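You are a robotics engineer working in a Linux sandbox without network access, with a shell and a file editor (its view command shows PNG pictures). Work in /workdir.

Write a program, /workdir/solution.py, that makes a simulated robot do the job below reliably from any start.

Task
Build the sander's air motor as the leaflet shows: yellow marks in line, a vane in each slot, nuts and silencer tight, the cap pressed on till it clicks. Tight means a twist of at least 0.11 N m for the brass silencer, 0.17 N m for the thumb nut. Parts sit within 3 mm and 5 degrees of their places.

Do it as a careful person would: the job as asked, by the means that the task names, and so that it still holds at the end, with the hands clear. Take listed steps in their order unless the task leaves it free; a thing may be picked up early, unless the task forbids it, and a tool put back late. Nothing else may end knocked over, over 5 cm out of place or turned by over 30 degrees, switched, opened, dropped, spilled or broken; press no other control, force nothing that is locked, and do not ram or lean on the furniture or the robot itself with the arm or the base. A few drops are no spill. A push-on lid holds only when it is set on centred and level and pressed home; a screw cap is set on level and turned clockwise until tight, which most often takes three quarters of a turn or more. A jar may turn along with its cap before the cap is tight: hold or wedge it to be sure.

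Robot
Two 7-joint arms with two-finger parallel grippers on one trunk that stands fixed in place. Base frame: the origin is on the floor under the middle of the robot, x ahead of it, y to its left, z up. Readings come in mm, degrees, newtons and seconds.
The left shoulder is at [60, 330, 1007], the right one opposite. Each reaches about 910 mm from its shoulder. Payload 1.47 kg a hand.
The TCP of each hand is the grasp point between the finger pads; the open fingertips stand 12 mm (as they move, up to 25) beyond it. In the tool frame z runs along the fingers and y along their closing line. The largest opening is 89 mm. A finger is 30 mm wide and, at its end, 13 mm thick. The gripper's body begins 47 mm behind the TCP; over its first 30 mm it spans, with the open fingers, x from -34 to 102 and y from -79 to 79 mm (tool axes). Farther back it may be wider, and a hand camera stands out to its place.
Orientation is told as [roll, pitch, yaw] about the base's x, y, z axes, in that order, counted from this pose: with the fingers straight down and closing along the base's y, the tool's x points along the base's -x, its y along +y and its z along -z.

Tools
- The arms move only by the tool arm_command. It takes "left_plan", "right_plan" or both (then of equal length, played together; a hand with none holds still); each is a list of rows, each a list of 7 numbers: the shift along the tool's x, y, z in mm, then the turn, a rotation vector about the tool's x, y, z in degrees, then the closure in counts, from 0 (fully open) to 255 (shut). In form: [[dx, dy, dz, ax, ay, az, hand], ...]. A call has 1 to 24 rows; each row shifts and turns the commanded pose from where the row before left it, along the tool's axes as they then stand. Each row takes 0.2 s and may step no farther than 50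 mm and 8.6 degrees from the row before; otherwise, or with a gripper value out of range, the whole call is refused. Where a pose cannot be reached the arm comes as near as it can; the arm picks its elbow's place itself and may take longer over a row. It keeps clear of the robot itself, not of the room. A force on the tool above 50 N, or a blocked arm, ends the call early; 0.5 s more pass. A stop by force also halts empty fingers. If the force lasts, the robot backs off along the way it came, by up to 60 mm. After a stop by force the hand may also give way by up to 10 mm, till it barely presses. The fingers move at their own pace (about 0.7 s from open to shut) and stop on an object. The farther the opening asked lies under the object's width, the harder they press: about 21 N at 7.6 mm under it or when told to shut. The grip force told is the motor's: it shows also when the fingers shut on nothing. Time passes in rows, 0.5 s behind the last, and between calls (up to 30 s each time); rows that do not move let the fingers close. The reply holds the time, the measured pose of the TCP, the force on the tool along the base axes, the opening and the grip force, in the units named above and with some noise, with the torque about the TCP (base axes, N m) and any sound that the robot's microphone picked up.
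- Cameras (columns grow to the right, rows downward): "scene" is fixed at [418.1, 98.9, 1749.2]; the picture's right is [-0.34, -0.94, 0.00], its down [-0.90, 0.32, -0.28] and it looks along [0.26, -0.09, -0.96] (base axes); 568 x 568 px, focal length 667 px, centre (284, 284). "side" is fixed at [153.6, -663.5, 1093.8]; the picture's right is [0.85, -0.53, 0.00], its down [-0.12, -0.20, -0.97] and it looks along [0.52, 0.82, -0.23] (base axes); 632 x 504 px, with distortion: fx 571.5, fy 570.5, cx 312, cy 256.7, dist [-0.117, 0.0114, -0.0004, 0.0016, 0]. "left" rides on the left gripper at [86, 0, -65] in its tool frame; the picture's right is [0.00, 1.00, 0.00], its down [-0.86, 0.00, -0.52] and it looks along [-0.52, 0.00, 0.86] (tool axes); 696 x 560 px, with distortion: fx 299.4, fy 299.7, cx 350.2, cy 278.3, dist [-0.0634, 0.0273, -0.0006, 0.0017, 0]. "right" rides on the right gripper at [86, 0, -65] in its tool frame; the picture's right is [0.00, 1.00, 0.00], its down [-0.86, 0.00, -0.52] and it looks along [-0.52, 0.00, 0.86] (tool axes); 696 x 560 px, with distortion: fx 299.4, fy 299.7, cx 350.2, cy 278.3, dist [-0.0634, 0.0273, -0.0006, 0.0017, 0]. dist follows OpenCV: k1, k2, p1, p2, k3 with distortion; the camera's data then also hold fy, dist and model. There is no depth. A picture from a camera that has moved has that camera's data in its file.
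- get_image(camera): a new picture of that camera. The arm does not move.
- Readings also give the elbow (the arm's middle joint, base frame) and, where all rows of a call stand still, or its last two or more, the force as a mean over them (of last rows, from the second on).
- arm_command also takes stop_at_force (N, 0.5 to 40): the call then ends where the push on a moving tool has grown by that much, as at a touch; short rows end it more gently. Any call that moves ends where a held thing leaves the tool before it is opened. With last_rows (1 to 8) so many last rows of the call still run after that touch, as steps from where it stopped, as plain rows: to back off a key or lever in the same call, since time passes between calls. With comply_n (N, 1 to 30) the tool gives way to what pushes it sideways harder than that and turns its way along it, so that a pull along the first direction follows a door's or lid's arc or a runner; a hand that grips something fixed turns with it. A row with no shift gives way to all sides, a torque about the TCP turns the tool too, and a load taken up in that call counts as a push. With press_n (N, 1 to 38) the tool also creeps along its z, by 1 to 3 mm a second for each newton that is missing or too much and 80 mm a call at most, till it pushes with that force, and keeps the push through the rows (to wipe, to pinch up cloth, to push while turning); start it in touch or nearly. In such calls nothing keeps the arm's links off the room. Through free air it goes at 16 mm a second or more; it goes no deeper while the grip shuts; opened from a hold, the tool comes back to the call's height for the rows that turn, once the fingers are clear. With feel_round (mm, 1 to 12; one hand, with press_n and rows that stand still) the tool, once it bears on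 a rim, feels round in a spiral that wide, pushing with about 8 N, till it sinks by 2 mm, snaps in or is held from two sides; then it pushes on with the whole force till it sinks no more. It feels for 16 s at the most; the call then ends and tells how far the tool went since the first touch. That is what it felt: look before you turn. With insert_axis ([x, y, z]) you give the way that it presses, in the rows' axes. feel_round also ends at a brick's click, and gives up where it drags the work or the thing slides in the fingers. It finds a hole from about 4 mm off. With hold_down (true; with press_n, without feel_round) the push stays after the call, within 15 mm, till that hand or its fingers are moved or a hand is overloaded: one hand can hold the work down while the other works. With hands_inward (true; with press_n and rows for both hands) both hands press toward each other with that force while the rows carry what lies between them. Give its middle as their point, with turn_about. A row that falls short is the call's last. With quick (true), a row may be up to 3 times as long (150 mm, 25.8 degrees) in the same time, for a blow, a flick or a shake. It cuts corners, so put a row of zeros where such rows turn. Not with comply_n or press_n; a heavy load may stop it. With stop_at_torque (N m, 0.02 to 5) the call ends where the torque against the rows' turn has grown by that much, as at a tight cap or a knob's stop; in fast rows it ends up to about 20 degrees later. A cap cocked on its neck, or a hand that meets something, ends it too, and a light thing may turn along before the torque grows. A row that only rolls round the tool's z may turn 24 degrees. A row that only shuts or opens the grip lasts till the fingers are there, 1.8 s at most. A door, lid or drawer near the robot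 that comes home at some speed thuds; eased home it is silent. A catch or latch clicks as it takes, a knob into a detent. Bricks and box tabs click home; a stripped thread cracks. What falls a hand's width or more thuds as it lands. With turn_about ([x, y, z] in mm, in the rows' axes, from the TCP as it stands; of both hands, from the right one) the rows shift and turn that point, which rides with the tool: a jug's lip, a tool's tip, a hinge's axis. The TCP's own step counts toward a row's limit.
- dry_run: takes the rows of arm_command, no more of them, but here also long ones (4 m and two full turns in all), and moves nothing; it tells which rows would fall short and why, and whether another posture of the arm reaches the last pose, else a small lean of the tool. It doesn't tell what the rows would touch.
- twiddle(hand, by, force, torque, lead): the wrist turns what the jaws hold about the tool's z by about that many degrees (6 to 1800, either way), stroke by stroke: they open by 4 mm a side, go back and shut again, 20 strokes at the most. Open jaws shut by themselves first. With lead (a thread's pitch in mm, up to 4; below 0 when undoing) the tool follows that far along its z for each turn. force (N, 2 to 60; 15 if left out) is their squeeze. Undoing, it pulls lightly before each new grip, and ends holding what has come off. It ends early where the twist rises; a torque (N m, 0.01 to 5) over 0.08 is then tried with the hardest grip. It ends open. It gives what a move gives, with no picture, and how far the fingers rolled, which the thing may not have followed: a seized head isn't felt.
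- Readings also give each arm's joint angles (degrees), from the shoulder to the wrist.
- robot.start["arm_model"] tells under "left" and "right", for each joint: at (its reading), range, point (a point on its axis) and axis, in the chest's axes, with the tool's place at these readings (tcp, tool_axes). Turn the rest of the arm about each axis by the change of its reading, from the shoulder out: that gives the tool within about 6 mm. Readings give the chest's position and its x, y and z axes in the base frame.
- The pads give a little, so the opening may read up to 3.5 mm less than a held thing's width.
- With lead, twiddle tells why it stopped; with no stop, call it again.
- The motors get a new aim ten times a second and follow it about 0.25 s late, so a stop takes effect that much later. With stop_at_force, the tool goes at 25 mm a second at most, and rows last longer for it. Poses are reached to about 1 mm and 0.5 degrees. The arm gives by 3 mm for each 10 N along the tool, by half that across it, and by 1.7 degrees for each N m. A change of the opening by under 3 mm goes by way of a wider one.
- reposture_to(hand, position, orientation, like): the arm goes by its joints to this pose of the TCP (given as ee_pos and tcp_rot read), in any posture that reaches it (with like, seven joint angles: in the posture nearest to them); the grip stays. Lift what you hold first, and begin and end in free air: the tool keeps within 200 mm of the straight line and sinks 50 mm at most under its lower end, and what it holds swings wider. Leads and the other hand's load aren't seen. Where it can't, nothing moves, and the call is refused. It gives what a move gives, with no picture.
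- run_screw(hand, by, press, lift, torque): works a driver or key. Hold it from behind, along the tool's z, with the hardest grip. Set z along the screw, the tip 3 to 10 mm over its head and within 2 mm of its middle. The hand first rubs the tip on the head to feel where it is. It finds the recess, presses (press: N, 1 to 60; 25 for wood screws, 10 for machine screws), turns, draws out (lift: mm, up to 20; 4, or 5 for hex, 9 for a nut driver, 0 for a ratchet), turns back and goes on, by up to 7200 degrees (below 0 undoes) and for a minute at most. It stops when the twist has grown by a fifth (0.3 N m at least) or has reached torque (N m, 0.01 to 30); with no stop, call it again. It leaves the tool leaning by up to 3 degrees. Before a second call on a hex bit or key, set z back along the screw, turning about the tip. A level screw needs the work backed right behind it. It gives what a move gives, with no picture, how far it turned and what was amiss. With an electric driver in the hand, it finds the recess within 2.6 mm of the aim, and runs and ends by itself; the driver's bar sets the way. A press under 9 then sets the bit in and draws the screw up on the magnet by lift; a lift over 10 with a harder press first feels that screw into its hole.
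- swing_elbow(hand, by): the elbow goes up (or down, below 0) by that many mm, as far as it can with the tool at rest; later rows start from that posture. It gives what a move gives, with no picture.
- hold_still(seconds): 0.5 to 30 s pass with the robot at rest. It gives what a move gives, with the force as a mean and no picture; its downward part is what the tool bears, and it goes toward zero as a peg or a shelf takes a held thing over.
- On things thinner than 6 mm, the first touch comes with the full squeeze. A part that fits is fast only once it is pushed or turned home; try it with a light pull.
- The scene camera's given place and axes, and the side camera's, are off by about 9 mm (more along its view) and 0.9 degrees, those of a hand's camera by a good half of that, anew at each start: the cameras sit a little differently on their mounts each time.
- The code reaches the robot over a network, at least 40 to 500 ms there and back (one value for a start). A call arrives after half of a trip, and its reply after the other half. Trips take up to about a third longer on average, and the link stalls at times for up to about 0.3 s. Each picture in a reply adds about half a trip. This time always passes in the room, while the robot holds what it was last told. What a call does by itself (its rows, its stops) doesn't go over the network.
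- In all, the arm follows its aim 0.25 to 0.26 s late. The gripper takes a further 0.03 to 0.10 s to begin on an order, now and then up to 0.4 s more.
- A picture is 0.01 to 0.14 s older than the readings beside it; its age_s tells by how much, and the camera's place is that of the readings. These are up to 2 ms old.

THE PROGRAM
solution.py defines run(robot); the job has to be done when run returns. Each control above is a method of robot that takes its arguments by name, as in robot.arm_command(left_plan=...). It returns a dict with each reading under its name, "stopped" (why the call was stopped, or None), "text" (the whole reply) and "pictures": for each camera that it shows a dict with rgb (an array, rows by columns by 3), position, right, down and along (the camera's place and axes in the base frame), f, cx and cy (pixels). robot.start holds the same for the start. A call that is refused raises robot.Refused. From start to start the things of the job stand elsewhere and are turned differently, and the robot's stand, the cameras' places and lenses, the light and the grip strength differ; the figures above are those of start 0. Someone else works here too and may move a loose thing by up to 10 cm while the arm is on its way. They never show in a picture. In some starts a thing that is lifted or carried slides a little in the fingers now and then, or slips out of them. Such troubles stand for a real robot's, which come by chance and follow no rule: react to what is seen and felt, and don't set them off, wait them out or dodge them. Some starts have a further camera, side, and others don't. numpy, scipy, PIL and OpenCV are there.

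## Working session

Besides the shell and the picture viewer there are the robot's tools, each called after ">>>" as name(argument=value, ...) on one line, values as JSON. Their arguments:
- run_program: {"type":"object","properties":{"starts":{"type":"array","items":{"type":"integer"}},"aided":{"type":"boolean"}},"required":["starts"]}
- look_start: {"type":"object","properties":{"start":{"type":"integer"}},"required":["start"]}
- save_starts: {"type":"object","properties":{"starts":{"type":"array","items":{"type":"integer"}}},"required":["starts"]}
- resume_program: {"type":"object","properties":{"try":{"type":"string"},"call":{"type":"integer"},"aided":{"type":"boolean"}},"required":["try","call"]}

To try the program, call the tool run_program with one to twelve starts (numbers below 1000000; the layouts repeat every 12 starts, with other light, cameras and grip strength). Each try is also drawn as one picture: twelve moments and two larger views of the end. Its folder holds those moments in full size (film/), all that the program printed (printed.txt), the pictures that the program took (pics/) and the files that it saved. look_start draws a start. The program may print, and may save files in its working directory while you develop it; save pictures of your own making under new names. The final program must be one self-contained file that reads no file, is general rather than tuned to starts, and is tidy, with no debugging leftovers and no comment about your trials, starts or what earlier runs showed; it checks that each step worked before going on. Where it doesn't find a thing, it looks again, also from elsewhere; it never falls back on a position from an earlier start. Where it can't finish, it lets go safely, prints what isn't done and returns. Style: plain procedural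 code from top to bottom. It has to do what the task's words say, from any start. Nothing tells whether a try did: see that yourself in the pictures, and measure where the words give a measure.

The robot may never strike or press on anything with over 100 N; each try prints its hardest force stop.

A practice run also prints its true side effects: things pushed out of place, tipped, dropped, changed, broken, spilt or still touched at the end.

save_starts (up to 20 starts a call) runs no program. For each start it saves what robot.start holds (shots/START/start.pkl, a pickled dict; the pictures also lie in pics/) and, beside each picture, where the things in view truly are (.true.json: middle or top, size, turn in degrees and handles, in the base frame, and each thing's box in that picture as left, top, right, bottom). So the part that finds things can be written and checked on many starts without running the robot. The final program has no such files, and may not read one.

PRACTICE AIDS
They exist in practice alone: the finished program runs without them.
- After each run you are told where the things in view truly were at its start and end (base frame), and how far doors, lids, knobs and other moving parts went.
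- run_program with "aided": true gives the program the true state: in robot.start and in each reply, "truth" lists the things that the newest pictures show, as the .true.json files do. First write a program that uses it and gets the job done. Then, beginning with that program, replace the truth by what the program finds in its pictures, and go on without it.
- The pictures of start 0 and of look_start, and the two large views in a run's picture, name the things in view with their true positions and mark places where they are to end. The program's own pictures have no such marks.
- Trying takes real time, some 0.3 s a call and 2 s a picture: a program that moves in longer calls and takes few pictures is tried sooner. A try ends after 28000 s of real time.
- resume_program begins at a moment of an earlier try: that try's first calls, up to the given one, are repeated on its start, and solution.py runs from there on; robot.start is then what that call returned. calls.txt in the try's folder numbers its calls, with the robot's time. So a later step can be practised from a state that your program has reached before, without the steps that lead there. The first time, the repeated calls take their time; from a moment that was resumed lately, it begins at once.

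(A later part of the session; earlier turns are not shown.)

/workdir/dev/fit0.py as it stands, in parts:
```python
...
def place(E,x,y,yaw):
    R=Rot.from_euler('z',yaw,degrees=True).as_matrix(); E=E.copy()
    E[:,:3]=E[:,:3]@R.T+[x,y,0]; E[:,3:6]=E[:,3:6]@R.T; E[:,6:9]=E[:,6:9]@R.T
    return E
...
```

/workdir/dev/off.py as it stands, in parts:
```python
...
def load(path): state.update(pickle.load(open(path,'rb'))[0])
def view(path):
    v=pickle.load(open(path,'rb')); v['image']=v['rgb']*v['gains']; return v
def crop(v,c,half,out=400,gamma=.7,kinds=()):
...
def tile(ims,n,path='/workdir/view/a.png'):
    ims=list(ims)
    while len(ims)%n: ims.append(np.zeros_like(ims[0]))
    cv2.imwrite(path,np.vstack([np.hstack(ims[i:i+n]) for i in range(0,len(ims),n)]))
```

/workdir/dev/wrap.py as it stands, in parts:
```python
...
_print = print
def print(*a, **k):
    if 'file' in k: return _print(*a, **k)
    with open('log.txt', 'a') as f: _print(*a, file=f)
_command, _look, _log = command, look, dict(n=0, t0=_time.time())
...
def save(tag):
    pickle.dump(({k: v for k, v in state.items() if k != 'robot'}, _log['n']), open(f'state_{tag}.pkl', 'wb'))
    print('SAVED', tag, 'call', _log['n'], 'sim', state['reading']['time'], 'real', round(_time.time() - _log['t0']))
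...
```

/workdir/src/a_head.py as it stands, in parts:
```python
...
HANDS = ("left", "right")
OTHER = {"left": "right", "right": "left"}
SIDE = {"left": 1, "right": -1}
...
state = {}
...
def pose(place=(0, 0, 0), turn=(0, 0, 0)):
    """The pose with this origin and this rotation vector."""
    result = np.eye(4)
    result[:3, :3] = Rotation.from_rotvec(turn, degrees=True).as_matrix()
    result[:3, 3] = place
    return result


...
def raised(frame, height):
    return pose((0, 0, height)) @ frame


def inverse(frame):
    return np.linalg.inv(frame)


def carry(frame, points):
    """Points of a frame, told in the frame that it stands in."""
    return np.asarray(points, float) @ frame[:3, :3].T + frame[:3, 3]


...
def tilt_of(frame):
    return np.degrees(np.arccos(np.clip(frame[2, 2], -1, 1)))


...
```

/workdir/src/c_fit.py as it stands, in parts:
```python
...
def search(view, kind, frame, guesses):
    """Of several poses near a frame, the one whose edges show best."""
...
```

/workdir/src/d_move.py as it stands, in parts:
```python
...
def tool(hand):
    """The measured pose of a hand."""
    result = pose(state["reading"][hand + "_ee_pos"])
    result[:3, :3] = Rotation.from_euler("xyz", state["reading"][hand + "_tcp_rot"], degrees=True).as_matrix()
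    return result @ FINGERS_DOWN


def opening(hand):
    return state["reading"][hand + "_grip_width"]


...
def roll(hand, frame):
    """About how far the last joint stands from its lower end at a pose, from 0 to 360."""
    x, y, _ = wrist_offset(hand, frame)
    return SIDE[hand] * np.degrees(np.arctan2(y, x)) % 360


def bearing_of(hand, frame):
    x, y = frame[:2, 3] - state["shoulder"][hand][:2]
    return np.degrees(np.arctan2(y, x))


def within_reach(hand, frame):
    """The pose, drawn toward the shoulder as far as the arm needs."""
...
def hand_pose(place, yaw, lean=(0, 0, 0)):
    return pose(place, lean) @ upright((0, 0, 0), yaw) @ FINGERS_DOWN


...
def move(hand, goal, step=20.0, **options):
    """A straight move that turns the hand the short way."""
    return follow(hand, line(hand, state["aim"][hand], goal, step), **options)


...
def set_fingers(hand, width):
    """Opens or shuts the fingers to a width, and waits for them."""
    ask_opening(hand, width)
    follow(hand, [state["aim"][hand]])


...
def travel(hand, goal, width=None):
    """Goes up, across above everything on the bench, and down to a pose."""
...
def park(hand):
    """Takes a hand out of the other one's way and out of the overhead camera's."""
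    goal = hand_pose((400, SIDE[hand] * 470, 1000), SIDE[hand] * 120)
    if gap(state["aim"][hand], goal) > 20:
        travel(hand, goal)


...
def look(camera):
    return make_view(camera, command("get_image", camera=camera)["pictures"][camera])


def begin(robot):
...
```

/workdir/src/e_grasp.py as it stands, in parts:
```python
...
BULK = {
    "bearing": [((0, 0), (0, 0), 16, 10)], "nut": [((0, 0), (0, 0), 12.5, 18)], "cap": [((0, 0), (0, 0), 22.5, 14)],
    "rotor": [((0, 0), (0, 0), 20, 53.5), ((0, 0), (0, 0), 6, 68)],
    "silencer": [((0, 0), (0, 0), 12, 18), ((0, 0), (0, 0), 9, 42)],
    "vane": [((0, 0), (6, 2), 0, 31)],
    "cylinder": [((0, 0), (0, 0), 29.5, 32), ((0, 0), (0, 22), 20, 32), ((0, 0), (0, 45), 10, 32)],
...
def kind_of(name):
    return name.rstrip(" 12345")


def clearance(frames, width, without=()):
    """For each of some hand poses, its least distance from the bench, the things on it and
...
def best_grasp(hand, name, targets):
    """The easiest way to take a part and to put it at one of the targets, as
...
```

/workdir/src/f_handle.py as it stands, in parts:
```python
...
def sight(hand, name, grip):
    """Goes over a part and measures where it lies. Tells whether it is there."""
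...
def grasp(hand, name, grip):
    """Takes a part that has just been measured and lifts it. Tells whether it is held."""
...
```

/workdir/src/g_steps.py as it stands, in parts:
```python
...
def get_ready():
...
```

```bash
cd /workdir; cat src/g_steps.py; cat dev/wrap.py dev/full.py dev/mk.sh dev/build.sh dev/off.py dev/p1.py dev/tr.py; nproc; free -g
```

```text
# ---------------------------------------------------------------- the steps

def get_ready():
    for hand in HANDS:
        park(hand)
    view = look("scene")
    score, guess = spot(view, "housing")[0]
    show(f"housing {score:.2f}", guess)  # dbg
    if score < GOOD_SCORE["housing"]:
        raise Trouble("the housing is not to be seen")
    for hand in ("right", "left"):
        calibrate(hand, raised(guess, HOUSING_HEIGHT))
    housing = state["things"]["housing"] = state["housing"]["left"]
    state["bench"] = np.mean([state["housing"][hand][2, 3] for hand in HANDS]) - HOUSING_HEIGHT
    park("left")
    view = look("scene")
    offset = pose((*(housing[:2, 3] - guess[:2, 3]), 0))
    state["mount error"]["scene"] = inverse(view["eye"]) @ offset @ view["eye"]
    survey(dict(view, eye=offset @ view["eye"]), LOOSE)


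def fit_bearing(height):
    hand, place, _ = fetch("bearing", spun(pose((0, 0, height + 7.8))), 2)
    seat = raised(state["housing"][hand] @ place, -7.8)
    lower(hand, seat, 10, 6.8)
    let_go(hand, seat)
    if abs(press((0, 0, height + 10), 15)[0]) > 2.5:
        raise Trouble("the bearing does not go home")


def fit_rotor():
    hand, place, _ = fetch("rotor", spun(pose((0, 0, ROTOR_Z))), 22)
    seat = state["housing"][hand] @ place
    lower(hand, seat, 22, -3)
    let_go(hand, seat)
    state["slots"] = yaw_of(inverse(state["housing"][hand]) @ check_seat(hand, "rotor", seat))


def fit_cylinder():
    hand, place, _ = fetch("cylinder", [pose()], 52)
    seat = state["housing"][hand] @ place
    lower(hand, seat, 52, -3)
    let_go(hand, seat)
    check_seat(hand, "cylinder", seat)
    rotor, share = measure(look(hand), "slots", state["housing"][hand] @ upright((0, 0, ROTOR_Z), state["slots"]), 1)
    show(f"  rotor {share:.2f} was {state['slots']:.1f}", inverse(state["housing"][hand]) @ rotor)  # dbg
    state["slots"] = yaw_of(inverse(state["housing"][hand]) @ rotor)


def fit_vane():
    """A vane goes in where the bore is a little wider than it needs. It then swings the rotor on,
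    which brings the next slot there, and is let go where the bore keeps it deep in its slot."""
    def slot(angle, radius=14.2):
        return upright((0, 0, 14.5), angle) @ pose((radius, 0, 0))

    angle = 232 - (232 - state["slots"]) % 72
    hand, place, view = fetch("vane", [slot(angle) @ upright((0, 0, 0), yaw) for yaw in (0, 180)], 17.5, ["right"])
    facing = inverse(slot(angle)) @ place
    housing = state["housing"][hand]
    rotor, share = measure(view, "slots", housing @ upright((0, 0, ROTOR_Z), angle), 1)
    show(f"  rotor {share:.2f} for {angle:.1f}", inverse(housing) @ rotor)  # dbg
    angle += wrap(yaw_of(inverse(housing) @ rotor) - angle, 72)
    middle = upright(np.r_[(rotor[:2, 3] + housing[:2, 3]) / 2, housing[2, 3]], yaw_of(housing))
    lower(hand, middle @ slot(angle) @ facing, 17.5, 0, 4)
    grip = facing @ inverse(state["held"][hand][1])
    follow(hand, [middle @ slot(a, r) @ grip for a, r in np.linspace((angle, 14.2), (156, 13.4), 12)[1:]])
    print("  swung", force(hand))  # dbg
    del state["things"][let_go(hand, housing)]
    look(hand)  # dbg
    state["slots"] = 159


def fit_plate():
    hand, place, _ = fetch("plate", spun(pose((0, 0, PLATE_Z)), 180), 19)
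    seat = state["housing"][hand] @ place
    lower(hand, seat, 19, -3)
    let_go(hand, seat)
    check_seat(hand, "plate", seat)


def set_nuts():
    studs = list(STUD_Y)
    while studs:
        hand, place, _ = fetch("nut", [frame for y in studs for frame in spun(pose((0, y, NUT_Z + 6)))], 6)
        seat = raised(state["housing"][hand] @ place, -6)
        lower(hand, seat, 12, 0, 4, rest=12)
        feel_in(hand)
        show("  felt", inverse(seat) @ tool(hand) @ state["held"][hand][1])  # dbg
        let_go(hand, raised(seat, 6))
        studs.remove(min(studs, key=lambda y: abs(y - place[1, 3])))


def tighten_nut(y):
    width = GRIPS["nut"][0]
    hand = reach_round((0, y, NUT_Z + 6.4), 8.5, width)
    start = state["aim"][hand]
    for _ in range(7):
        if stroke(hand, width, 264, NUT_PITCH):
            set_fingers(hand, 0)
            for _ in range(3):
                twist(hand, -24)
            set_fingers(hand, width + 8)
            break
    for _ in range(3):
        stopped = command("twiddle", hand=hand, by=720, lead=NUT_PITCH, torque=0.24)["stopped"]
        told(state["reading"])  # dbg
        resume_aim(hand)
        if stopped:
            break
    set_fingers(hand, width + 8)
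    lift(hand, 30)
    if "torque" not in (stopped or "") or abs(press((0, y, NUT_Z + 18))[0]) > 2:
        raise Trouble("a nut is not tight")


def fit_cap():
    hand, place, _ = fetch("cap", spun(pose((0, 0, CAP_Z + 1))), 6)
    seat = raised(state["housing"][hand] @ place, -1)
    lower(hand, seat, 7, -1, 5, rest=1)
    let_go(hand, seat)
    for newtons in (15, 25, 35):
        height, heard = press((0, 0, CAP_Z + 14.7), newtons)
        if heard:
            return
    raise Trouble("the cap did not click")


def fit_silencer():
    hand, place, _ = fetch("silencer", spun(pose((0, PORT_Y, SILENCER_Z + 3))), 6)
    seat = raised(state["housing"][hand] @ place, -3)
    lower(hand, seat, 10, 0, 4, rest=10)
    feel_in(hand)
    show("  felt", inverse(seat) @ tool(hand) @ state["held"][hand][1])  # dbg
    let_go(hand, raised(seat, 6))


def tighten_silencer():
    width = GRIPS["silencer"][0]
    hand = reach_round((0, PORT_Y, SILENCER_Z + 6), 10, width, -45)
    start = state["aim"][hand]
    for _ in range(22):
        if stroke(hand, width, 90, SILENCER_PITCH):
            break
    torque = 0
    for _ in range(4):
        set_fingers(hand, 0)
        while torque < 0.17 and wrap(yaw_and_lean(start)[0] - yaw_and_lean(state["aim"][hand])[0]) < 92:
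            torque = twist(hand, 4)
            print("  twist", torque, opening(hand), force(hand))  # dbg
        set_fingers(hand, width + 8)
        if torque >= 0.17:
            break
        move(hand, state["aim"][hand] @ upright((0, 0, 0), -90))
    lift(hand, 45)
    if torque < 0.17 or abs(press((0, PORT_Y, SILENCER_Z + 42))[0]) > 2:
        raise Trouble("the silencer is not tight")


STEPS = [("getting ready", get_ready), ("lower bearing", fit_bearing, -10), ("rotor", fit_rotor), ("cylinder", fit_cylinder),
         *[(f"vane {k + 1}", fit_vane) for k in range(5)], ("end plate", fit_plate),
         ("upper bearing", fit_bearing, PLATE_Z + 5), ("nuts", set_nuts),
         *[(f"tightening nut {k + 1}", tighten_nut, y) for k, y in enumerate(STUD_Y)],
         ("cap", fit_cap), ("silencer", fit_silencer), ("tightening the silencer", tighten_silencer)]

# ---- dev wrapper
import pickle, os, time as _time
np.set_printoptions(precision=2, suppress=True, linewidth=200)
_print = print
def print(*a, **k):
    if 'file' in k: return _print(*a, **k)
    with open('log.txt', 'a') as f: _print(*a, file=f)
_command, _look, _log = command, look, dict(n=0, t0=_time.time())
def command(name, **a):
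    r = _command(name, **a); _log['n'] += 1
    if r.get('truth') is not None: _log['truth'] = r['truth']
    if 'time' in r:
        h = a.get('hand') or ('left' if 'left_plan' in a else 'right' if 'right_plan' in a else _log.get('h', 'left')); _log['h'] = h
        o = {k: v for k, v in a.items() if not k.endswith('plan')}
        extra = [k + ':' + str(v) for k, v in r.items() if not k.startswith(('left', 'right', 'chest')) and k not in ('text', 'time', 'pictures', 'truth', 'stopped')]
        with open('trace.txt', 'a') as f:
            print(_log['n'], r['time'], name[:7], h[0], len(a.get(h + '_plan', [])), o or '', r[h + '_ee_pos'], r[h + '_tcp_rot'], 'F', r[h + '_contact_force'], 'T', r[h + '_wrist_torque'], 'w', r[h + '_grip_width'], r[h + '_gripper_force'], 'J7', r[h + '_joint angles'][6], r['stopped'] or '', *extra, file=f)
    return r
def look(camera):
    v = _look(camera)
    pickle.dump({k: x for k, x in v.items() if k != 'image'} | dict(gains=state['gains'][camera], truth=_log.get('truth'), held=state['held'].get(camera), things=dict(state['things']), housing=dict(state['housing'])), open(f"v{_log['n']:04d}.pkl", 'wb'))
    if camera in state['held'] and _log.get('truth'):
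        name, held = state['held'][camera]; k = kind_of(name)
        mid = carry(v['tool'] @ held, (0, 0, dict(bearing=5, rotor=34, cylinder=16, vane=15.7, plate=7.5, nut=9, cap=7, silencer=21)[k]))
        near = [t for t in _log['truth'] if t['name'].endswith(k)]
        if near:
            t = min(near, key=lambda t: np.linalg.norm(t['centre'] - mid))
            print('  TRUE', _log['n'], name, (t['centre'] - mid).round(1), 'tool', ((t['centre'] - mid) @ v['tool'][:3, :3]).round(1), 'tilt', t['tilt'], 'w', opening(camera))
    return v
def save(tag):
    pickle.dump(({k: v for k, v in state.items() if k != 'robot'}, _log['n']), open(f'state_{tag}.pkl', 'wb'))
    print('SAVED', tag, 'call', _log['n'], 'sim', state['reading']['time'], 'real', round(_time.time() - _log['t0']))
def restore(robot, path):
    s, n = pickle.load(open(path, 'rb')); state.update(s); state['robot'] = robot; _log['n'] = n
    if 'time' in robot.start: state['reading'] = robot.start
def show(tag, T):
    print(tag, T[:3, 3].round(2), turn_of(T).round(1))
def start_up(robot, path):
    restore(robot, path); state.setdefault('taken', set()); state.setdefault('held', {})
def told(r):
    print('   |', ' | '.join(l for l in r['text'].split('\n') if not l.startswith(('left_', 'right_', 'chest'))), {k: v for k, v in r.items() if not k.startswith(('left', 'right', 'chest')) and k not in ('text', 'time', 'pictures', 'truth')})
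import traceback
def run(robot):
    first = 0
    if RESUME:
        restore(robot, RESUME); first = state['next']
    else:
        begin(robot)
    try:
        for k, (title, step, *args) in list(enumerate(STEPS))[first:LAST]:
            print('==', k, title)
            step(*args)
            state['next'] = k + 1; save(str(k + 1))
        print('ALL DONE'); _print('ALL DONE')
    except Exception as e:
        print(traceback.format_exc()); _print('FAILED', title, repr(e))
        told(state['reading'])
        for h in HANDS: look(h)
        look('scene')
        return
    for h in HANDS: park(h)
#!/bin/bash
# mk.sh [resume pickle] [last step]
cd /workdir && (cat src/[a-y]_*.py dev/wrap.py; echo "RESUME, LAST = '$1', ${2:-None}"; cat dev/full.py) > solution.py && python3 -m py_compile solution.py
#!/bin/bash
cd /workdir && cat src/[a-y]_*.py dev/wrap.py $1 > solution.py && python3 -m py_compile solution.py
import glob,pickle,sys,time
exec(''.join(open(f).read() for f in sorted(glob.glob('/workdir/src/[a-y]_*.py'))))
np.set_printoptions(precision=2, suppress=True, linewidth=200)
def load(path): state.update(pickle.load(open(path,'rb'))[0])
def view(path):
    v=pickle.load(open(path,'rb')); v['image']=v['rgb']*v['gains']; return v
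def crop(v,c,half,out=400,gamma=.7,kinds=()):
    u,w=pixels(v,np.array(c,float)); h=half*v['f']/np.linalg.norm(np.array(c)-v['eye'][:3,3]); s=out/(2*h)
    M=np.array([[-s,0,out/2+s*u],[0,-s,out/2+s*w]])
    im=cv2.warpAffine(v['rgb'],M,(out,out),flags=cv2.INTER_CUBIC)[...,::-1]; im=(255*(im/255.)**gamma).astype('u1').copy()
    for kind,T in kinds:
        m=match_edges(v,kind,T,1.5); P=pixels(v,carry(T,m[0]))
        for p,q,ok in zip(P,m[1],m[3]):
            cv2.circle(im,tuple((M@[*p,1]*16).astype(int)),16,(0,255,0) if ok and np.linalg.norm(p-q)<.8 else (255,0,255),-1,cv2.LINE_AA,4)
    return im
def pads(v): return carry(v['tool'],(0,0,25))
def tile(ims,n,path='/workdir/view/a.png'):
    ims=list(ims)
    while len(ims)%n: ims.append(np.zeros_like(ims[0]))
    cv2.imwrite(path,np.vstack([np.hstack(ims[i:i+n]) for i in range(0,len(ims),n)]))
exec(open('/workdir/dev/off.py').read())
def show(*a): pass
import json
class R: pass
for n in map(int,sys.argv[1:]):
    r=R(); r.start=pickle.load(open(f'/workdir/shots/{n}/start.pkl','rb')); state.clear(); begin(r)
    v=make_view('scene',r.start['pictures']['scene'])
    sc,g=spot(v,'housing')[0]
    H=upright((680,60,778)); state['housing']={h:H for h in HANDS}; state['things']['housing']=H
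    v['eye']=pose((*(H[:2,3]-g[:2,3]),0))@v['eye']
    t=time.time(); survey(v,LOOSE); print('start',n,round(sc,2),g[:2,3],round(time.time()-t,1),'s',len(state['things']))
    for h in HANDS: state['aim'][h]=hand_pose((400, SIDE[h] * 470, 1000), SIDE[h] * 120)
    def go(kind,places,hands=HANDS):
        t=time.time()
        if not loose(kind): print('MISSING',kind); return pose()
        name,hand,grip,place=choose_grasp(loose(kind),places,hands)
        if grip is None: print('  XXXX',kind); return pose()
        state['taken'].add(name); state['things'][name]=H@place
        if kind=='vane': del state['things'][name]
        return place
    go('bearing',spun(pose((0,0,-2.2)))); go('rotor',spun(pose((0,0,ROTOR_Z)))); go('cylinder',[pose()])
    for k in range(5): go('vane',[upright((0,0,14.5),231)@pose((14.2,0,0))@upright((0,0,0),y) for y in (0,180)],['right'])
    go('plate',spun(pose((0,0,32)),180)); go('bearing',spun(pose((0,0,44.8))))
    p=go('nut',[f for y in STUD_Y for f in spun(pose((0,y,48)))]); go('nut',spun(pose((0,-p[1,3],48))))
    go('cap',spun(pose((0,0,43)))); go('silencer',spun(pose((0,PORT_Y,-4))))
import sys,re,glob
for d in sys.argv[1:]:
    out=[]
    for l in open(d+'/log.txt'):
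        m=re.match(r'\s+TRUE (\d+) (.*?) \[(.*?)\] tool \[(.*?)\] tilt (\S+) w (\S+)',l)
        if m:
            v=[float(x) for x in m[3].split()]
            if max(map(abs,v))>1.9 or float(m[5])>1: out.append(f"{m[1]} {m[2]} {v} t{m[5]} w{m[6]}")
        if 'LOST' in l or 'not held' in l or 'touched on' in l: out.append(l.strip())
    print(d,'; '.join(out))
2
               total        used        free      shared  buff/cache   available
Mem:               3           0           3           0           0           3
Swap:              0           0           0
```

View /workdir/start0/pics/000_scene.png

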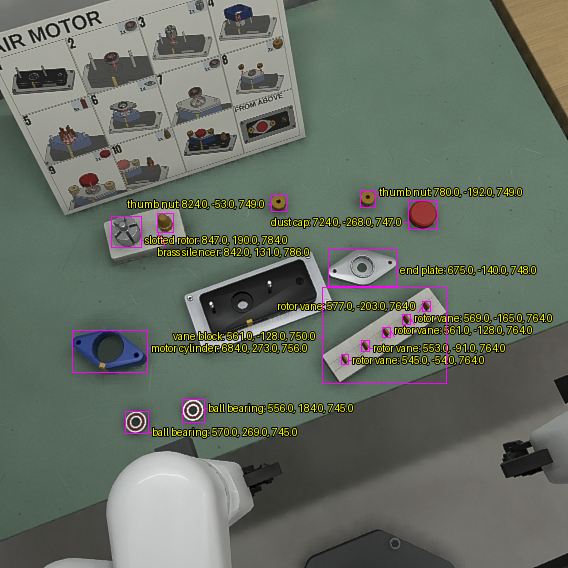

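```bash
cd /workdir
cat > dev/e5.py <<'E'
import traceback
def look_round(place):
    hand = "left" if place[1] > 30 else "right"
    park(OTHER[hand])
    ahead = bearing_of(hand, pose(place))
    views = []
    for turned in sorted((50, 170, 290), reverse=roll(hand, state["aim"][hand]) > 180):
        goals = [within_reach(hand, hand_pose((*place[:2], state["bench"] + h), ahead + SIDE[hand] * turned)) for h in (85, 110, 135)]
        travel(hand, goals[np.argmax(np.r_[clearance(goals[:2], 89), 30] > 15)], 89)
        views.append(look(hand))
    return hand, views

def run(robot):
    begin(robot)
    rng = np.random.default_rng(int(robot.start['left_ee_pos'][0] * 10))
    try:
        get_ready(); save('1')
        used = []
        for name, lean in (('vane 1', 0), ('vane 3', 0), ('vane 5', 40), ('nut 1', 120), ('nut 2', 80), ('cap', 120), ('silencer', 70), ('rotor', 80), ('plate', 120), ('bearing 1', 80), ('cylinder', 120)):
            part = state['things'][name]
            plans = {h: best_grasp(h, name, [raised(part, 60)]) for h in HANDS}
            hand = min(plans, key=lambda h: plans[h][0]); grip = plans[hand][1]
            if grip is None or not sight(hand, name, grip) or not grasp(hand, name, grip): print('skip', name); continue
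            spots = np.array([(x, SIDE[hand] * y, 745) for x in range(600, 760, 20) for y in range(60, 400, 20)], float)
            room = np.full(len(spots), 200.)
            for n, f in state['things'].items():
                local = carry(inverse(f), spots)
                for centre, half, rounding, top in BULK[kind_of(n)]:
                    room = np.minimum(room, np.linalg.norm(np.maximum(abs(local[..., :2] - centre) - half, 0), axis=-1) - rounding)
            for u in used: room = np.minimum(room, np.linalg.norm(spots - u, axis=1) - 20)
            at = spots[room.argmax()] if kind_of(name) != 'vane' else spots[rng.choice(np.flatnonzero(room > 5))]
            used.append(at)
            ahead = bearing_of(hand, pose(at))
            held = state['held'][hand][1]
            # camera up: tool x toward the top
            best = None
            for turned in (180,):
                for more in np.arange(0, 126, 5):
                    g = hand_pose(at + (0, 0, 150 if lean > 90 else 125), ahead + SIDE[hand] * turned) @ pose(turn=(0, more, 0))
                    e = abs(tilt_of(g @ held) - lean) + 0.01 * more
                    if more <= 100 and (best is None or e < best[0]): best = (e, g, more)
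            travel(hand, hand_pose(at + (0, 0, 170), ahead + SIDE[hand] * 180))
            move(hand, best[1])
            print('drop', name, at, best[2], tilt_of(tool(hand) @ held).round(), opening(hand))
            state['held'].pop(hand)
            set_fingers(hand, 89)
            move(hand, hand_pose(at + (0, 0, 170), ahead + SIDE[hand] * 180))
        for h in HANDS: park(h)
        look('scene'); print('scene at', _log['n'])
        truth = list(_log['truth'])
        for t in truth: print(t['name'], t['centre'], t['tilt'], t['size'])
        save('2')
        for t in sorted(truth, key=lambda t: t['centre'][1]):
            if t['tilt'] > 5 or (t['name'].split()[-1] in ('nut', 'cap', 'plate', 'cylinder', 'silencer', 'rotor')):
                look_round(np.array(t['centre'], float)); print('views', t['name'], t['centre'], t['tilt'], 'upto', _log['n'])
    except Exception as e:
        print(traceback.format_exc()); _print('FAILED', repr(e))
E
dev/build.sh dev/e5.py; python3 -c "
import json;print(json.dumps(json.load(open('shots/0/pics/000_scene.true.json')))[:900])" 2>/dev/null || ls shots/0 shots/0/pics
```

```text
{"time_s": 0.0, "things": [{"name": "ball bearing", "centre": [556.0, 184.0, 745.0], "size": [32.0, 32.0, 10.0], "yaw": -111.0, "tilt": 0, "foot_top_z": [740.0, 750.0], "box": [182, 399, 204, 422]}, {"name": "ball bearing", "centre": [570.0, 269.0, 745.0], "size": [32.0, 32.0, 10.0], "yaw": -127.0, "tilt": 0, "foot_top_z": [740.0, 750.0], "box": [125, 411, 148, 433]}, {"name": "slotted rotor", "centre": [847.0, 190.0, 784.0], "size": [40.0, 40.0, 68.0], "yaw": -95.0, "tilt": 0, "foot_top_z": [750.0, 818.0], "box": [111, 216, 141, 247]}, {"name": "motor cylinder", "centre": [684.0, 273.0, 756.0], "size": [110.0, 59.0, 32.0], "yaw": -123.0, "tilt":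 0, "foot_top_z": [740.0, 772.0], "box": [72, 330, 147, 372]}, {"name": "rotor vane", "centre": [545.0, -54.0, 764.0], "size": [12.0, 4.0, 31.0], "yaw": 12.0, "tilt": 0, "foot_top_z": [748.0, 779.0], "box": [341, 354, 348, 364]}, {"name": "rotor 
```

>>> run_program(starts=[0,3,7,10], aided=true)

```text
start 0: the program ran to its end; ended at 407 s after 238 calls; force stops 0; side effects: none; picture: runs/023_start0/film.png
truly, at the start (base frame, mm): ball bearing middle [556.0, 184.0, 745.0], turned -111.0 degrees; ball bearing middle [570.0, 269.0, 745.0], turned -127.0 degrees; slotted rotor middle [847.0, 190.0, 784.0], turned -95.0 degrees; motor cylinder middle [684.0, 273.0, 756.0], turned -123.0 degrees; rotor vane middle [545.0, -54.0, 764.0], turned 12.0 degrees; rotor vane middle [553.0, -91.0, 764.0], turned 12.0 degrees; rotor vane middle [561.0, -128.0, 764.0], turned 12.0 degrees; rotor vane middle [569.0, -165.0, 764.0], turned 12.0 degrees; rotor vane middle [577.0, -203.0, 764.0], turned 12.0 degrees; end plate middle [675.0, -140.0, 748.0], turned -101.0 degrees; thumb nut middle [824.0, -53.0, 749.0], turned -101.0 degrees; thumb nut middle [780.0, -192.0, 749.0], turned -123.0 degrees; dust cap middle [724.0, -268.0, 747.0], turned -59.0 degrees; brass silencer middle [842.0, 131.0, 786.0], turned -95.0 degrees; vane block middle [561.0, -128.0, 750.0], turned -78.0 degrees
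truly, at the end (base frame, mm): ball bearing middle [556.0, 184.0, 745.0], turned -111.0 degrees; ball bearing middle [955.0, 321.0, 745.0], turned 179.0 degrees; slotted rotor middle [488.0, 411.0, 760.0], turned -113.0 degrees; motor cylinder middle [864.0, 295.0, 756.0], turned -128.0 degrees; rotor vane middle [731.0, 157.0, 756.0], turned 165.0 degrees; rotor vane middle [553.0, -91.0, 764.0], turned 12.0 degrees; rotor vane middle [612.0, 345.0, 746.0], turned 34.0 degrees; rotor vane middle [569.0, -165.0, 764.0], turned 12.0 degrees; rotor vane middle [582.0, -123.0, 762.0], turned -65.0 degrees; end plate middle [675.0, -140.0, 748.0], turned -101.0 degrees; thumb nut middle [654.0, -351.0, 751.0], turned 124.0 degrees; thumb nut middle [780.0, -192.0, 749.0], turned -123.0 degrees; dust cap middle [724.0, -268.0, 747.0], turned -59.0 degrees; brass silencer middle [842.0, 129.0, 786.0], turned -95.0 degrees; rotor block middle [844.0, 163.0, 756.0], turned -94.0 degrees

start 3: the program ran to its end; ended at 423 s after 198 calls; force stops 0; side effects: none; picture: runs/023_start3/film.png
truly, at the start (base frame, mm): ball bearing middle [612.0, 144.0, 745.0], turned -84.0 degrees; ball bearing middle [578.0, 236.0, 745.0], turned -97.0 degrees; slotted rotor middle [776.0, 294.0, 784.0], turned -58.0 degrees; motor cylinder middle [676.0, 310.0, 756.0], turned -83.0 degrees; rotor vane middle [553.0, -65.0, 764.0], turned 10.0 degrees; rotor vane middle [560.0, -102.0, 764.0], turned 10.0 degrees; rotor vane middle [566.0, -140.0, 764.0], turned 10.0 degrees; rotor vane middle [572.0, -177.0, 764.0], turned 10.0 degrees; rotor vane middle [578.0, -215.0, 764.0], turned 10.0 degrees; end plate middle [708.0, -167.0, 748.0], turned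 -75.0 degrees; thumb nut middle [786.0, -31.0, 749.0], turned -109.0 degrees; thumb nut middle [788.0, -205.0, 749.0], turned -82.0 degrees; dust cap middle [610.0, -297.0, 747.0], turned -94.0 degrees; brass silencer middle [807.0, 243.0, 786.0], turned -58.0 degrees; vane block middle [566.0, -140.0, 750.0], turned -80.0 degrees
truly, at the end (base frame, mm): ball bearing middle [612.0, 144.0, 745.0], turned -84.0 degrees; ball bearing middle [513.0, 288.0, 745.0], turned -156.0 degrees; slotted rotor middle [576.0, 247.0, 760.0], turned -5.0 degrees; motor cylinder middle [652.0, 280.0, 756.0], turned -90.0 degrees; rotor vane middle [611.0, 319.0, 756.0], turned 179.0 degrees; rotor vane middle [559.0, -101.0, 764.0], turned 9.0 degrees; rotor vane middle [746.0, 359.0, 742.0], turned 177.0 degrees; rotor vane middle [572.0, -176.0, 764.0], turned 9.0 degrees; rotor vane middle [628.0, -155.0, 746.0], turned -166.0 degrees; end plate middle [708.0, -120.0, 748.0], turned -11.0 degrees; thumb nut middle [600.0, -437.0, 749.0], turned 77.0 degrees; thumb nut middle [766.0, -382.0, 753.0], turned -88.0 degrees; dust cap middle [673.0, -278.0, 747.0], turned -92.0 degrees; brass silencer middle [616.0, 236.0, 751.0], turned 2.0 degrees; rotor block middle [789.0, 272.0, 756.0], turned -58.0 degrees; vane block middle [566.0, -139.0, 750.0], turned -81.0 degrees

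start 7: the program ran to its end; ended at 444 s after 219 calls; force stops 0; side effects: none; picture: runs/023_start7/film.png
truly, at the start (base frame, mm): ball bearing middle [708.0, 193.0, 745.0], turned -81.0 degrees; ball bearing middle [599.0, 299.0, 745.0], turned -96.0 degrees; slotted rotor middle [847.0, 149.0, 784.0], turned -97.0 degrees; motor cylinder middle [758.0, 304.0, 756.0], turned -118.0 degrees; rotor vane middle [602.0, -84.0, 764.0], turned 1.0 degrees; rotor vane middle [603.0, -122.0, 764.0], turned 1.0 degrees; rotor vane middle [604.0, -160.0, 764.0], turned 1.0 degrees; rotor vane middle [605.0, -198.0, 764.0], turned 1.0 degrees; rotor vane middle [605.0, -236.0, 764.0], turned 1.0 degrees; end plate middle [713.0, -130.0, 748.0], turned -74.0 degrees; thumb nut middle [846.0, -133.0, 749.0], turned -80.0 degrees; thumb nut middle [895.0, -128.0, 749.0], turned -85.0 degrees; dust cap middle [718.0, -245.0, 747.0], turned -97.0 degrees; brass silencer middle [840.0, 89.0, 786.0], turned -97.0 degrees; vane block middle [604.0, -160.0, 750.0], turned -89.0 degrees
truly, at the end (base frame, mm): ball bearing middle [708.0, 193.0, 745.0], turned -81.0 degrees; ball bearing middle [631.0, 319.0, 745.0], turned -29.0 degrees; slotted rotor middle [543.0, 253.0, 760.0], turned -100.0 degrees; motor cylinder middle [758.0, 304.0, 756.0], turned -118.0 degrees; rotor vane middle [629.0, -306.0, 742.0], turned 2.0 degrees; rotor vane middle [602.0, -120.0, 764.0], turned 2.0 degrees; rotor vane middle [670.0, -198.0, 756.0], turned 12.0 degrees; rotor vane middle [604.0, -196.0, 764.0], turned 2.0 degrees; rotor vane middle [602.0, -179.0, 766.0], turned 11.0 degrees; end plate middle [688.0, -145.0, 748.0], turned -54.0 degrees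; thumb nut middle [900.0, -348.0, 749.0], turned 10.0 degrees; thumb nut middle [744.0, -382.0, 749.0], turned -60.0 degrees; dust cap middle [692.0, -272.0, 747.0], turned -20.0 degrees; brass silencer middle [501.0, 275.0, 751.0], turned 104.0 degrees; rotor block middle [844.0, 123.0, 756.0], turned -97.0 degrees; vane block middle [603.0, -158.0, 750.0], turned -88.0 degrees

start 10: the program ran to its end; ended at 414 s after 227 calls; force stops 0; side effects: none; picture: runs/023_start10/film.png
truly, at the start (base frame, mm): ball bearing middle [609.0, 208.0, 745.0], turned -99.0 degrees; ball bearing middle [578.0, 327.0, 745.0], turned -100.0 degrees; slotted rotor middle [779.0, 264.0, 784.0], turned -95.0 degrees; motor cylinder middle [651.0, 315.0, 756.0], turned -83.0 degrees; rotor vane middle [576.0, -114.0, 764.0], turned -14.0 degrees; rotor vane middle [566.0, -151.0, 764.0], turned -14.0 degrees; rotor vane middle [557.0, -188.0, 764.0], turned -14.0 degrees; rotor vane middle [547.0, -225.0, 764.0], turned -14.0 degrees; rotor vane middle [538.0, -262.0, 764.0], turned -14.0 degrees; end plate middle [679.0, -150.0, 748.0], turned -99.0 degrees; thumb nut middle [816.0, -76.0, 749.0], turned -121.0 degrees; thumb nut middle [761.0, -184.0, 749.0], turned -88.0 degrees; dust cap middle [725.0, -329.0, 747.0], turned -83.0 degrees; brass silencer middle [773.0, 204.0, 786.0], turned -95.0 degrees; vane block middle [557.0, -188.0, 750.0], turned -104.0 degrees
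truly, at the end (base frame, mm): ball bearing middle [583.0, 208.0, 745.0], turned -99.0 degrees; ball bearing middle [673.0, 367.0, 745.0], turned -7.0 degrees; slotted rotor middle [613.0, 241.0, 760.0], turned -127.0 degrees; motor cylinder middle [642.0, 174.0, 769.0], turned -20.0 degrees; rotor vane middle [610.0, -219.0, 756.0], turned -169.0 degrees; rotor vane middle [566.0, -151.0, 764.0], turned -14.0 degrees; rotor vane middle [711.0, -319.0, 770.0], turned 1.0 degrees; rotor vane middle [547.0, -225.0, 764.0], turned -14.0 degrees; rotor vane middle [575.0, -332.0, 742.0], turned -135.0 degrees; end plate middle [679.0, -150.0, 748.0], turned -99.0 degrees; thumb nut middle [627.0, -376.0, 751.0], turned -99.0 degrees; thumb nut middle [761.0, -184.0, 749.0], turned -88.0 degrees; dust cap middle [725.0, -329.0, 747.0], turned -83.0 degrees; brass silencer middle [686.0, 399.0, 751.0], turned 94.0 degrees; rotor block middle [776.0, 238.0, 756.0], turned -95.0 degrees; vane block middle [557.0, -188.0, 750.0], turned -104.0 degrees
```

```bash
cd /workdir; for s in 0 3 7 10; do echo == $s; grep -E "^(skip|views|scene at|Trace|  not|  touched)" runs/023_start$s/log.txt | cut -c1-90; done
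cat > /tmp/m.py <<'E'
exec(open('/workdir/dev/off.py').read())
import re
ims=[]
for s in (0,3,7,10):
    d=f'/workdir/runs/023_start{s}/'
    n=int(re.search(r'scene at (\d+)',open(d+'log.txt').read())[1])
    v=view(d+f'v{n:04d}.pkl'); ims.append(v['rgb'][100:500,:,::-1])
tile(ims,2)
E
python3 /tmp/m.py
```

```text
== 0
  not held 0.0
skip nut 2
  not held 0.0
skip cap
  not held 17.3
skip silencer
  not held 0.0
skip plate
scene at 149
views thumb nut [654.0, -351.0, 751.0] 54 upto 163
views dust cap [724.0, -268.0, 747.0] 0 upto 175
views thumb nut [780.0, -192.0, 749.0] 0 upto 187
views end plate [675.0, -140.0, 748.0] 0 upto 199
views rotor vane [582.0, -123.0, 762.0] 90 upto 207
views brass silencer [842.0, 129.0, 786.0] 0 upto 214
views motor cylinder [864.0, 295.0, 756.0] 0 upto 220
views ball bearing [955.0, 321.0, 745.0] 180 upto 226
views rotor vane [612.0, 345.0, 746.0] 90 upto 232
views slotted rotor [488.0, 411.0, 760.0] 90 upto 238
== 3
skip bearing 1
scene at 143
views thumb nut [600.0, -437.0, 749.0] 180 upto 149
views thumb nut [766.0, -382.0, 753.0] 90 upto 155
views dust cap [673.0, -278.0, 747.0] 0 upto 161
views rotor vane [628.0, -155.0, 746.0] 90 upto 167
views end plate [708.0, -120.0, 748.0] 0 upto 173
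views brass silencer [616.0, 236.0, 751.0] 101 upto 180
views slotted rotor [576.0, 247.0, 760.0] 90 upto 186
views motor cylinder [652.0, 280.0, 756.0] 180 upto 192
views rotor vane [746.0, 359.0, 742.0] 90 upto 198
== 7
  not held 0.0
skip cylinder
scene at 152
views thumb nut [744.0, -382.0, 749.0] 180 upto 158
views thumb nut [900.0, -348.0, 749.0] 180 upto 164
views rotor vane [629.0, -306.0, 742.0] 90 upto 170
views dust cap [692.0, -272.0, 747.0] 180 upto 176
views rotor vane [602.0, -179.0, 766.0] 90 upto 182
views end plate [688.0, -145.0, 748.0] 180 upto 188
views slotted rotor [543.0, 253.0, 760.0] 90 upto 197
views brass silencer [501.0, 275.0, 751.0] 102 upto 205
views motor cylinder [758.0, 304.0, 756.0] 0 upto 219
== 10
  not held 0.0
skip nut 2
  not held 0.0
skip cap
  not held 0.0
skip plate
scene at 150
views thumb nut [627.0, -376.0, 751.0] 54 upto 162
views rotor vane [575.0, -332.0, 742.0] 90 upto 170
views dust cap [725.0, -329.0, 747.0] 0 upto 184
views thumb nut [761.0, -184.0, 749.0] 0 upto 196
views end plate [679.0, -150.0, 748.0] 0 upto 208
views motor cylinder [642.0, 174.0, 769.0] 90 upto 215
views slotted rotor [613.0, 241.0, 760.0] 91 upto 221
views brass silencer [686.0, 399.0, 751.0] 101 upto 227
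```

View /workdir/view/a.png

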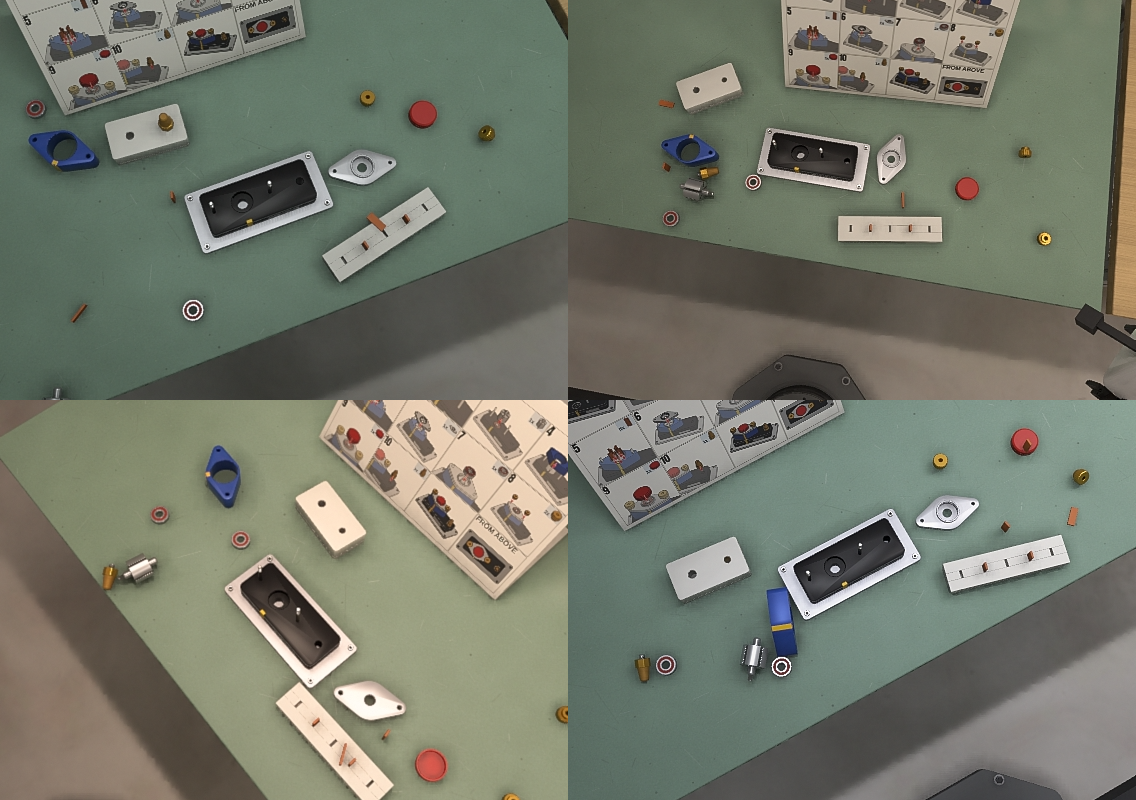

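```bash
cd /workdir; grep -B3 -A1 "not held" runs/023_start0/log.txt | cut -c1-150 | head -24; awk '$1>=72 && $1<=96' runs/023_start0/trace.txt | cut -c1-200
```

```text
  nut 1 seen 0.52 off 5.6 [825.2  -52.07 742.84] [ 0. -0.  0.]
drop nut 1 [ 600. -380.  745.] 100 70.0 24.8
  nut 2 seen 1.00 off 10.6 [ 779.39 -196.37  742.85] [0. 0. 0.]
  not held 0.0
skip nut 2
  cap seen 0.59 off 9.0 [ 723.87 -267.54  742.85] [0. 0. 0.]
  not held 0.0
skip cap
  silencer seen 0.59 off 3.1 [837.59 129.61 767.85] [ 0.  0. -2.]
  not held 17.3
skip silencer
  rotor seen 0.76 off 4.0 [843.11 189.37 752.85] [ -0.    0.  -21.2]
drop rotor [600. 380. 745.] 100 75.0 39.8
  plate seen 0.66 off 5.2 [ 673.17 -140.24  742.84] [ -0.   0. -12.]
  not held 0.0
skip plate
72 147.0 arm_com r 13  [599.2, -378.5, 895.1] [-179.6, 79.9, -5.1] F [-0.5, -0.2, -0.7] T [0.0, 0.01, -0.01] w 24.8 21.1 J7 53.7 
73 148.4 arm_com r 1  [599.0, -379.2, 894.9] [-179.8, 79.8, -5.0] F [0.1, -0.6, 1.2] T [0.0, -0.02, -0.02] w 88.8 0.0 J7 53.8  heard:thud
74 152.4 arm_com r 13  [599.4, -379.0, 914.6] [0.0, 0.0, 174.4] F [0.3, 0.5, 0.5] T [-0.04, -0.02, 0.0] w 88.8 0.0 J7 155.3 
75 154.9 arm_com r 12  [622.7, -354.2, 913.7] [-0.4, 1.7, 177.1] F [0.5, 0.3, 0.1] T [0.02, -0.01, 0.0] w 54.1 0.0 J7 166.3 
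76 155.9 arm_com r 11  [622.3, -354.4, 913.0] [-0.4, 1.6, 177.0] F [-0.2, -0.7, 0.0] T [0.02, 0.01, -0.02] w 54.1 0.0 J7 166.3 
77 156.8 arm_com r 11  [624.4, -352.9, 914.3] [-0.8, 2.1, 177.5] F [-0.6, -0.8, -0.8] T [0.02, 0.01, -0.01] w 54.1 0.1 J7 165.8 
79 158.2 arm_com r 15  [625.4, -351.3, 912.9] [-0.7, 2.3, 177.5] F [0.4, -0.3, -0.8] T [-0.02, -0.02, -0.02] w 39.1 0.1 J7 165.9 
80 159.5 arm_com r 24 {'stop_at_force': 6} [629.1, -346.1, 909.8] [-0.6, 2.9, 178.0] F [1.0, 0.3, -0.7] T [0.02, 0.0, -0.03] w 39.1 0.1 J7 165.9 
81 160.8 arm_com r 24 {'stop_at_force': 6} [632.5, -341.8, 906.9] [-0.7, 3.7, 178.5] F [0.0, -0.3, -0.9] T [-0.03, 0.02, 0.0] w 39.1 0.1 J7 167.9 
82 162.2 arm_com r 17 {'stop_at_force': 6} [637.1, -338.3, 903.5] [-0.5, 4.5, 179.1] F [-0.5, -0.5, -0.3] T [0.01, -0.02, 0.03] w 39.1 0.1 J7 162.7 
83 163.3 arm_com r 1  [638.0, -338.6, 903.3] [-1.0, 4.7, 179.1] F [0.0, 0.4, -0.5] T [0.01, 0.01, -0.01] w 0.0 17.4 J7 162.8 
84 164.5 arm_com r 1  [638.0, -338.4, 903.8] [-1.0, 4.7, 179.1] F [-0.3, 0.8, 0.7] T [-0.03, 0.0, 0.03] w 38.7 0.1 J7 163.0 
85 165.8 arm_com r 3  [635.9, -339.5, 914.6] [-0.8, 5.1, 179.1] F [-0.8, -0.1, 0.3] T [0.02, 0.01, 0.02] w 38.7 0.1 J7 161.3 
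86 167.7 arm_com r 9  [636.2, -339.3, 914.1] [-0.8, 4.9, 179.0] F [0.2, -0.2, -0.9] T [-0.04, 0.03, 0.03] w 74.9 0.1 J7 164.8 
87 168.6 arm_com r 9  [636.7, -337.8, 914.2] [-0.8, 5.0, 179.0] F [-0.1, 0.8, -1.6] T [0.01, -0.01, 0.02] w 74.9 0.0 J7 165.4 
88 169.6 arm_com r 9  [636.8, -337.7, 914.6] [-0.8, 5.0, 179.0] F [0.8, 0.0, 0.7] T [0.01, 0.02, 0.01] w 74.9 0.0 J7 165.4 
90 170.5 arm_com r 10  [637.9, -336.8, 914.4] [-0.8, 5.3, 179.0] F [0.0, -0.3, -0.3] T [0.0, -0.01, 0.02] w 58.6 0.1 J7 164.9 
91 171.7 arm_com r 24 {'stop_at_force': 6} [640.3, -333.5, 909.0] [-0.7, 5.6, 178.9] F [-0.3, 0.3, -0.5] T [-0.04, -0.02, -0.01] w 58.6 0.0 J7 164.0 
92 172.6 arm_com r 22 {'stop_at_force': 6} [640.6, -332.9, 906.9] [-0.7, 5.6, 178.9] F [0.3, -0.3, 0.3] T [0.01, 0.01, -0.02] w 58.6 0.0 J7 162.4 
93 173.8 arm_com r 1  [640.2, -332.6, 906.9] [-0.7, 5.7, 179.0] F [-0.9, -0.4, 0.5] T [0.01, 0.02, -0.03] w 0.0 17.2 J7 161.4 
94 175.1 arm_com r 1  [640.2, -332.6, 906.9] [-0.7, 5.7, 179.0] F [0.7, 0.2, 0.5] T [0.02, 0.0, 0.01] w 59.4 0.2 J7 161.4 
95 176.1 arm_com r 3  [639.7, -332.6, 917.7] [-0.6, 6.1, 179.0] F [-0.4, -0.7, -0.4] T [0.01, 0.01, 0.01] w 59.4 0.1 J7 161.9 
96 179.0 arm_com r 10  [399.2, -469.9, 1000.5] [-0.2, 0.2, -120.2] F [-0.3, -0.5, 0.5] T [-0.02, 0.01, -0.02] w 59.4 0.1 J7 67.1 
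```

```bash
cd /workdir; python3 -c "
import pickle
s=pickle.load(open('shots/0/start.pkl','rb'))
print(s['arm_model']['right'])
"; ls runs/023_start0/ | grep -v '^v0' ; sed -n 74,76p runs/023_start0/calls.txt | cut -c1-300; ls runs/023_start0/film; awk '$1>=66 && $1<=72' runs/023_start0/trace.txt | cut -c1-150; grep -rn "dry_run" dev/*.py | head -3
```

```text
{'at': [63.52, -30.95, -24.92, 120.52, -12.54, 88.07, -137.77], 'range': [[-175.0, 175.0], [-116.0, 118.0], [-175.0, 175.0], [-3.0, 181.0], [-175.0, 175.0], [-95.0, 178.0], [-175.0, 175.0]], 'point': [[60.0, -330.0, 0.0], [60.0, -330.0, 0.0], [-7.2, -464.9, 251.3], [30.8, -438.2, 275.8], [297.5, -218.9, 339.8], [297.5, -218.9, 339.8], [353.8, -167.8, 242.8]], 'axis': [[0.0, 0.0, 1.0], [-0.8951, 0.4458, 0.0], [-0.2293, -0.4603, 0.8576], [-0.6507, 0.7278, 0.2167], [0.7401, 0.6717, -0.0337], [-0.6721, 0.7405, -0.0003], [0.0002, -0.0002, -1.0]], 'slides': [False, False, False, False, False, False, False], 'tcp': [353.8, -167.8, 93.0], 'tool_axes': [[-1.0, 0.0, -0.0002], [0.0, 1.0, -0.0002], [0.0002, -0.0002, -1.0]]}
calls.txt
film
film.png
log.txt
pics
printed.txt
solution.py
state_1.pkl
state_2.pkl
trace.txt
74 152.4 s arm_command
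75 154.9 s arm_command
76 155.9 s arm_command
00_0s.png
01_21s.png
02_45s.png
03_65s.png
04_84s.png
05_109s.png
06_143s.png
07_179s.png
08_227s.png
09_270s.png
10_328s.png
11_407s.png
67 135.0 arm_com r 3  [819.0, -53.3, 798.3] [0.0, 29.9, -164.7] F [-0.4, -0.1, 0.0] T [-0.02, 0.03, -0.01] w 38.9 0.1 J7 23.2 
68 136.8 arm_com r 6 {'stop_at_force': 6} [820.1, -53.3, 776.0] [0.0, 30.0, -164.7] F [-0.2, 0.7, 0.4] T [0.03, 0.0, 0.0] w 38.9 0.2 J7 23.3 
69 137.9 arm_com r 1  [820.1, -53.5, 775.8] [0.0, 30.0, -164.7] F [0.1, -0.1, 0.9] T [-0.01, 0.01, 0.0] w 24.8 20.2 J7 23.3 
70 139.1 arm_com r 3  [819.6, -54.1, 805.4] [0.0, 29.9, -164.7] F [-0.5, 0.1, -0.5] T [0.0, 0.02, 0.02] w 24.8 21.3 J7 22.7 
71 142.9 arm_com r 16  [600.8, -379.9, 913.7] [0.0, -0.2, 174.8] F [0.0, -0.5, -1.3] T [0.01, -0.01, -0.01] w 24.8 21.1 J7 7.6 
72 147.0 arm_com r 13  [599.2, -378.5, 895.1] [-179.6, 79.9, -5.1] F [-0.5, -0.2, -0.7] T [0.0, 0.01, -0.01] w 24.8 21.1 J7 53.7 
```

```bash
cd /workdir
cat > dev/fallen.py <<'E'
exec(open('/workdir/dev/off.py').read())
import re,os
def cases():
    for s in (0,3,7,10):
        d=f'/workdir/runs/023_start{s}/'; log=open(d+'log.txt').read()
        have=sorted(int(f[1:5]) for f in os.listdir(d) if f[0]=='v')
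        for m in re.finditer(r'views (.*?) \[(.*?)\] (\d+) upto (\d+)',log):
            ns=[n for n in have if n<=int(m[4])][-3:]
            yield s,m[1].split()[-1],np.array(eval(m[2])),int(m[3]),[d+f'v{n:04d}.pkl' for n in ns]
E
cat > /tmp/m.py <<'E'
exec(open('/workdir/dev/fallen.py').read())
want=[(3,'nut',180),(3,'nut',90),(10,'nut',54),(3,'silencer',101),(3,'rotor',90),(7,'cap',180),(7,'plate',180),(3,'cylinder',180),(3,'vane',90),(10,'vane',90)]
ims=[]
for w in want:
    s,k,c,t,fs=next(x for x in cases() if (x[0],x[1],x[3])==w)
    for f in (fs[0],fs[2]): ims.append(crop(view(f),c,dict(nut=22,silencer=30,rotor=42,cap=32,plate=62,cylinder=62,vane=24)[k],230))
tile(ims,5)
E
python3 /tmp/m.py
```

```text
(no output)
```

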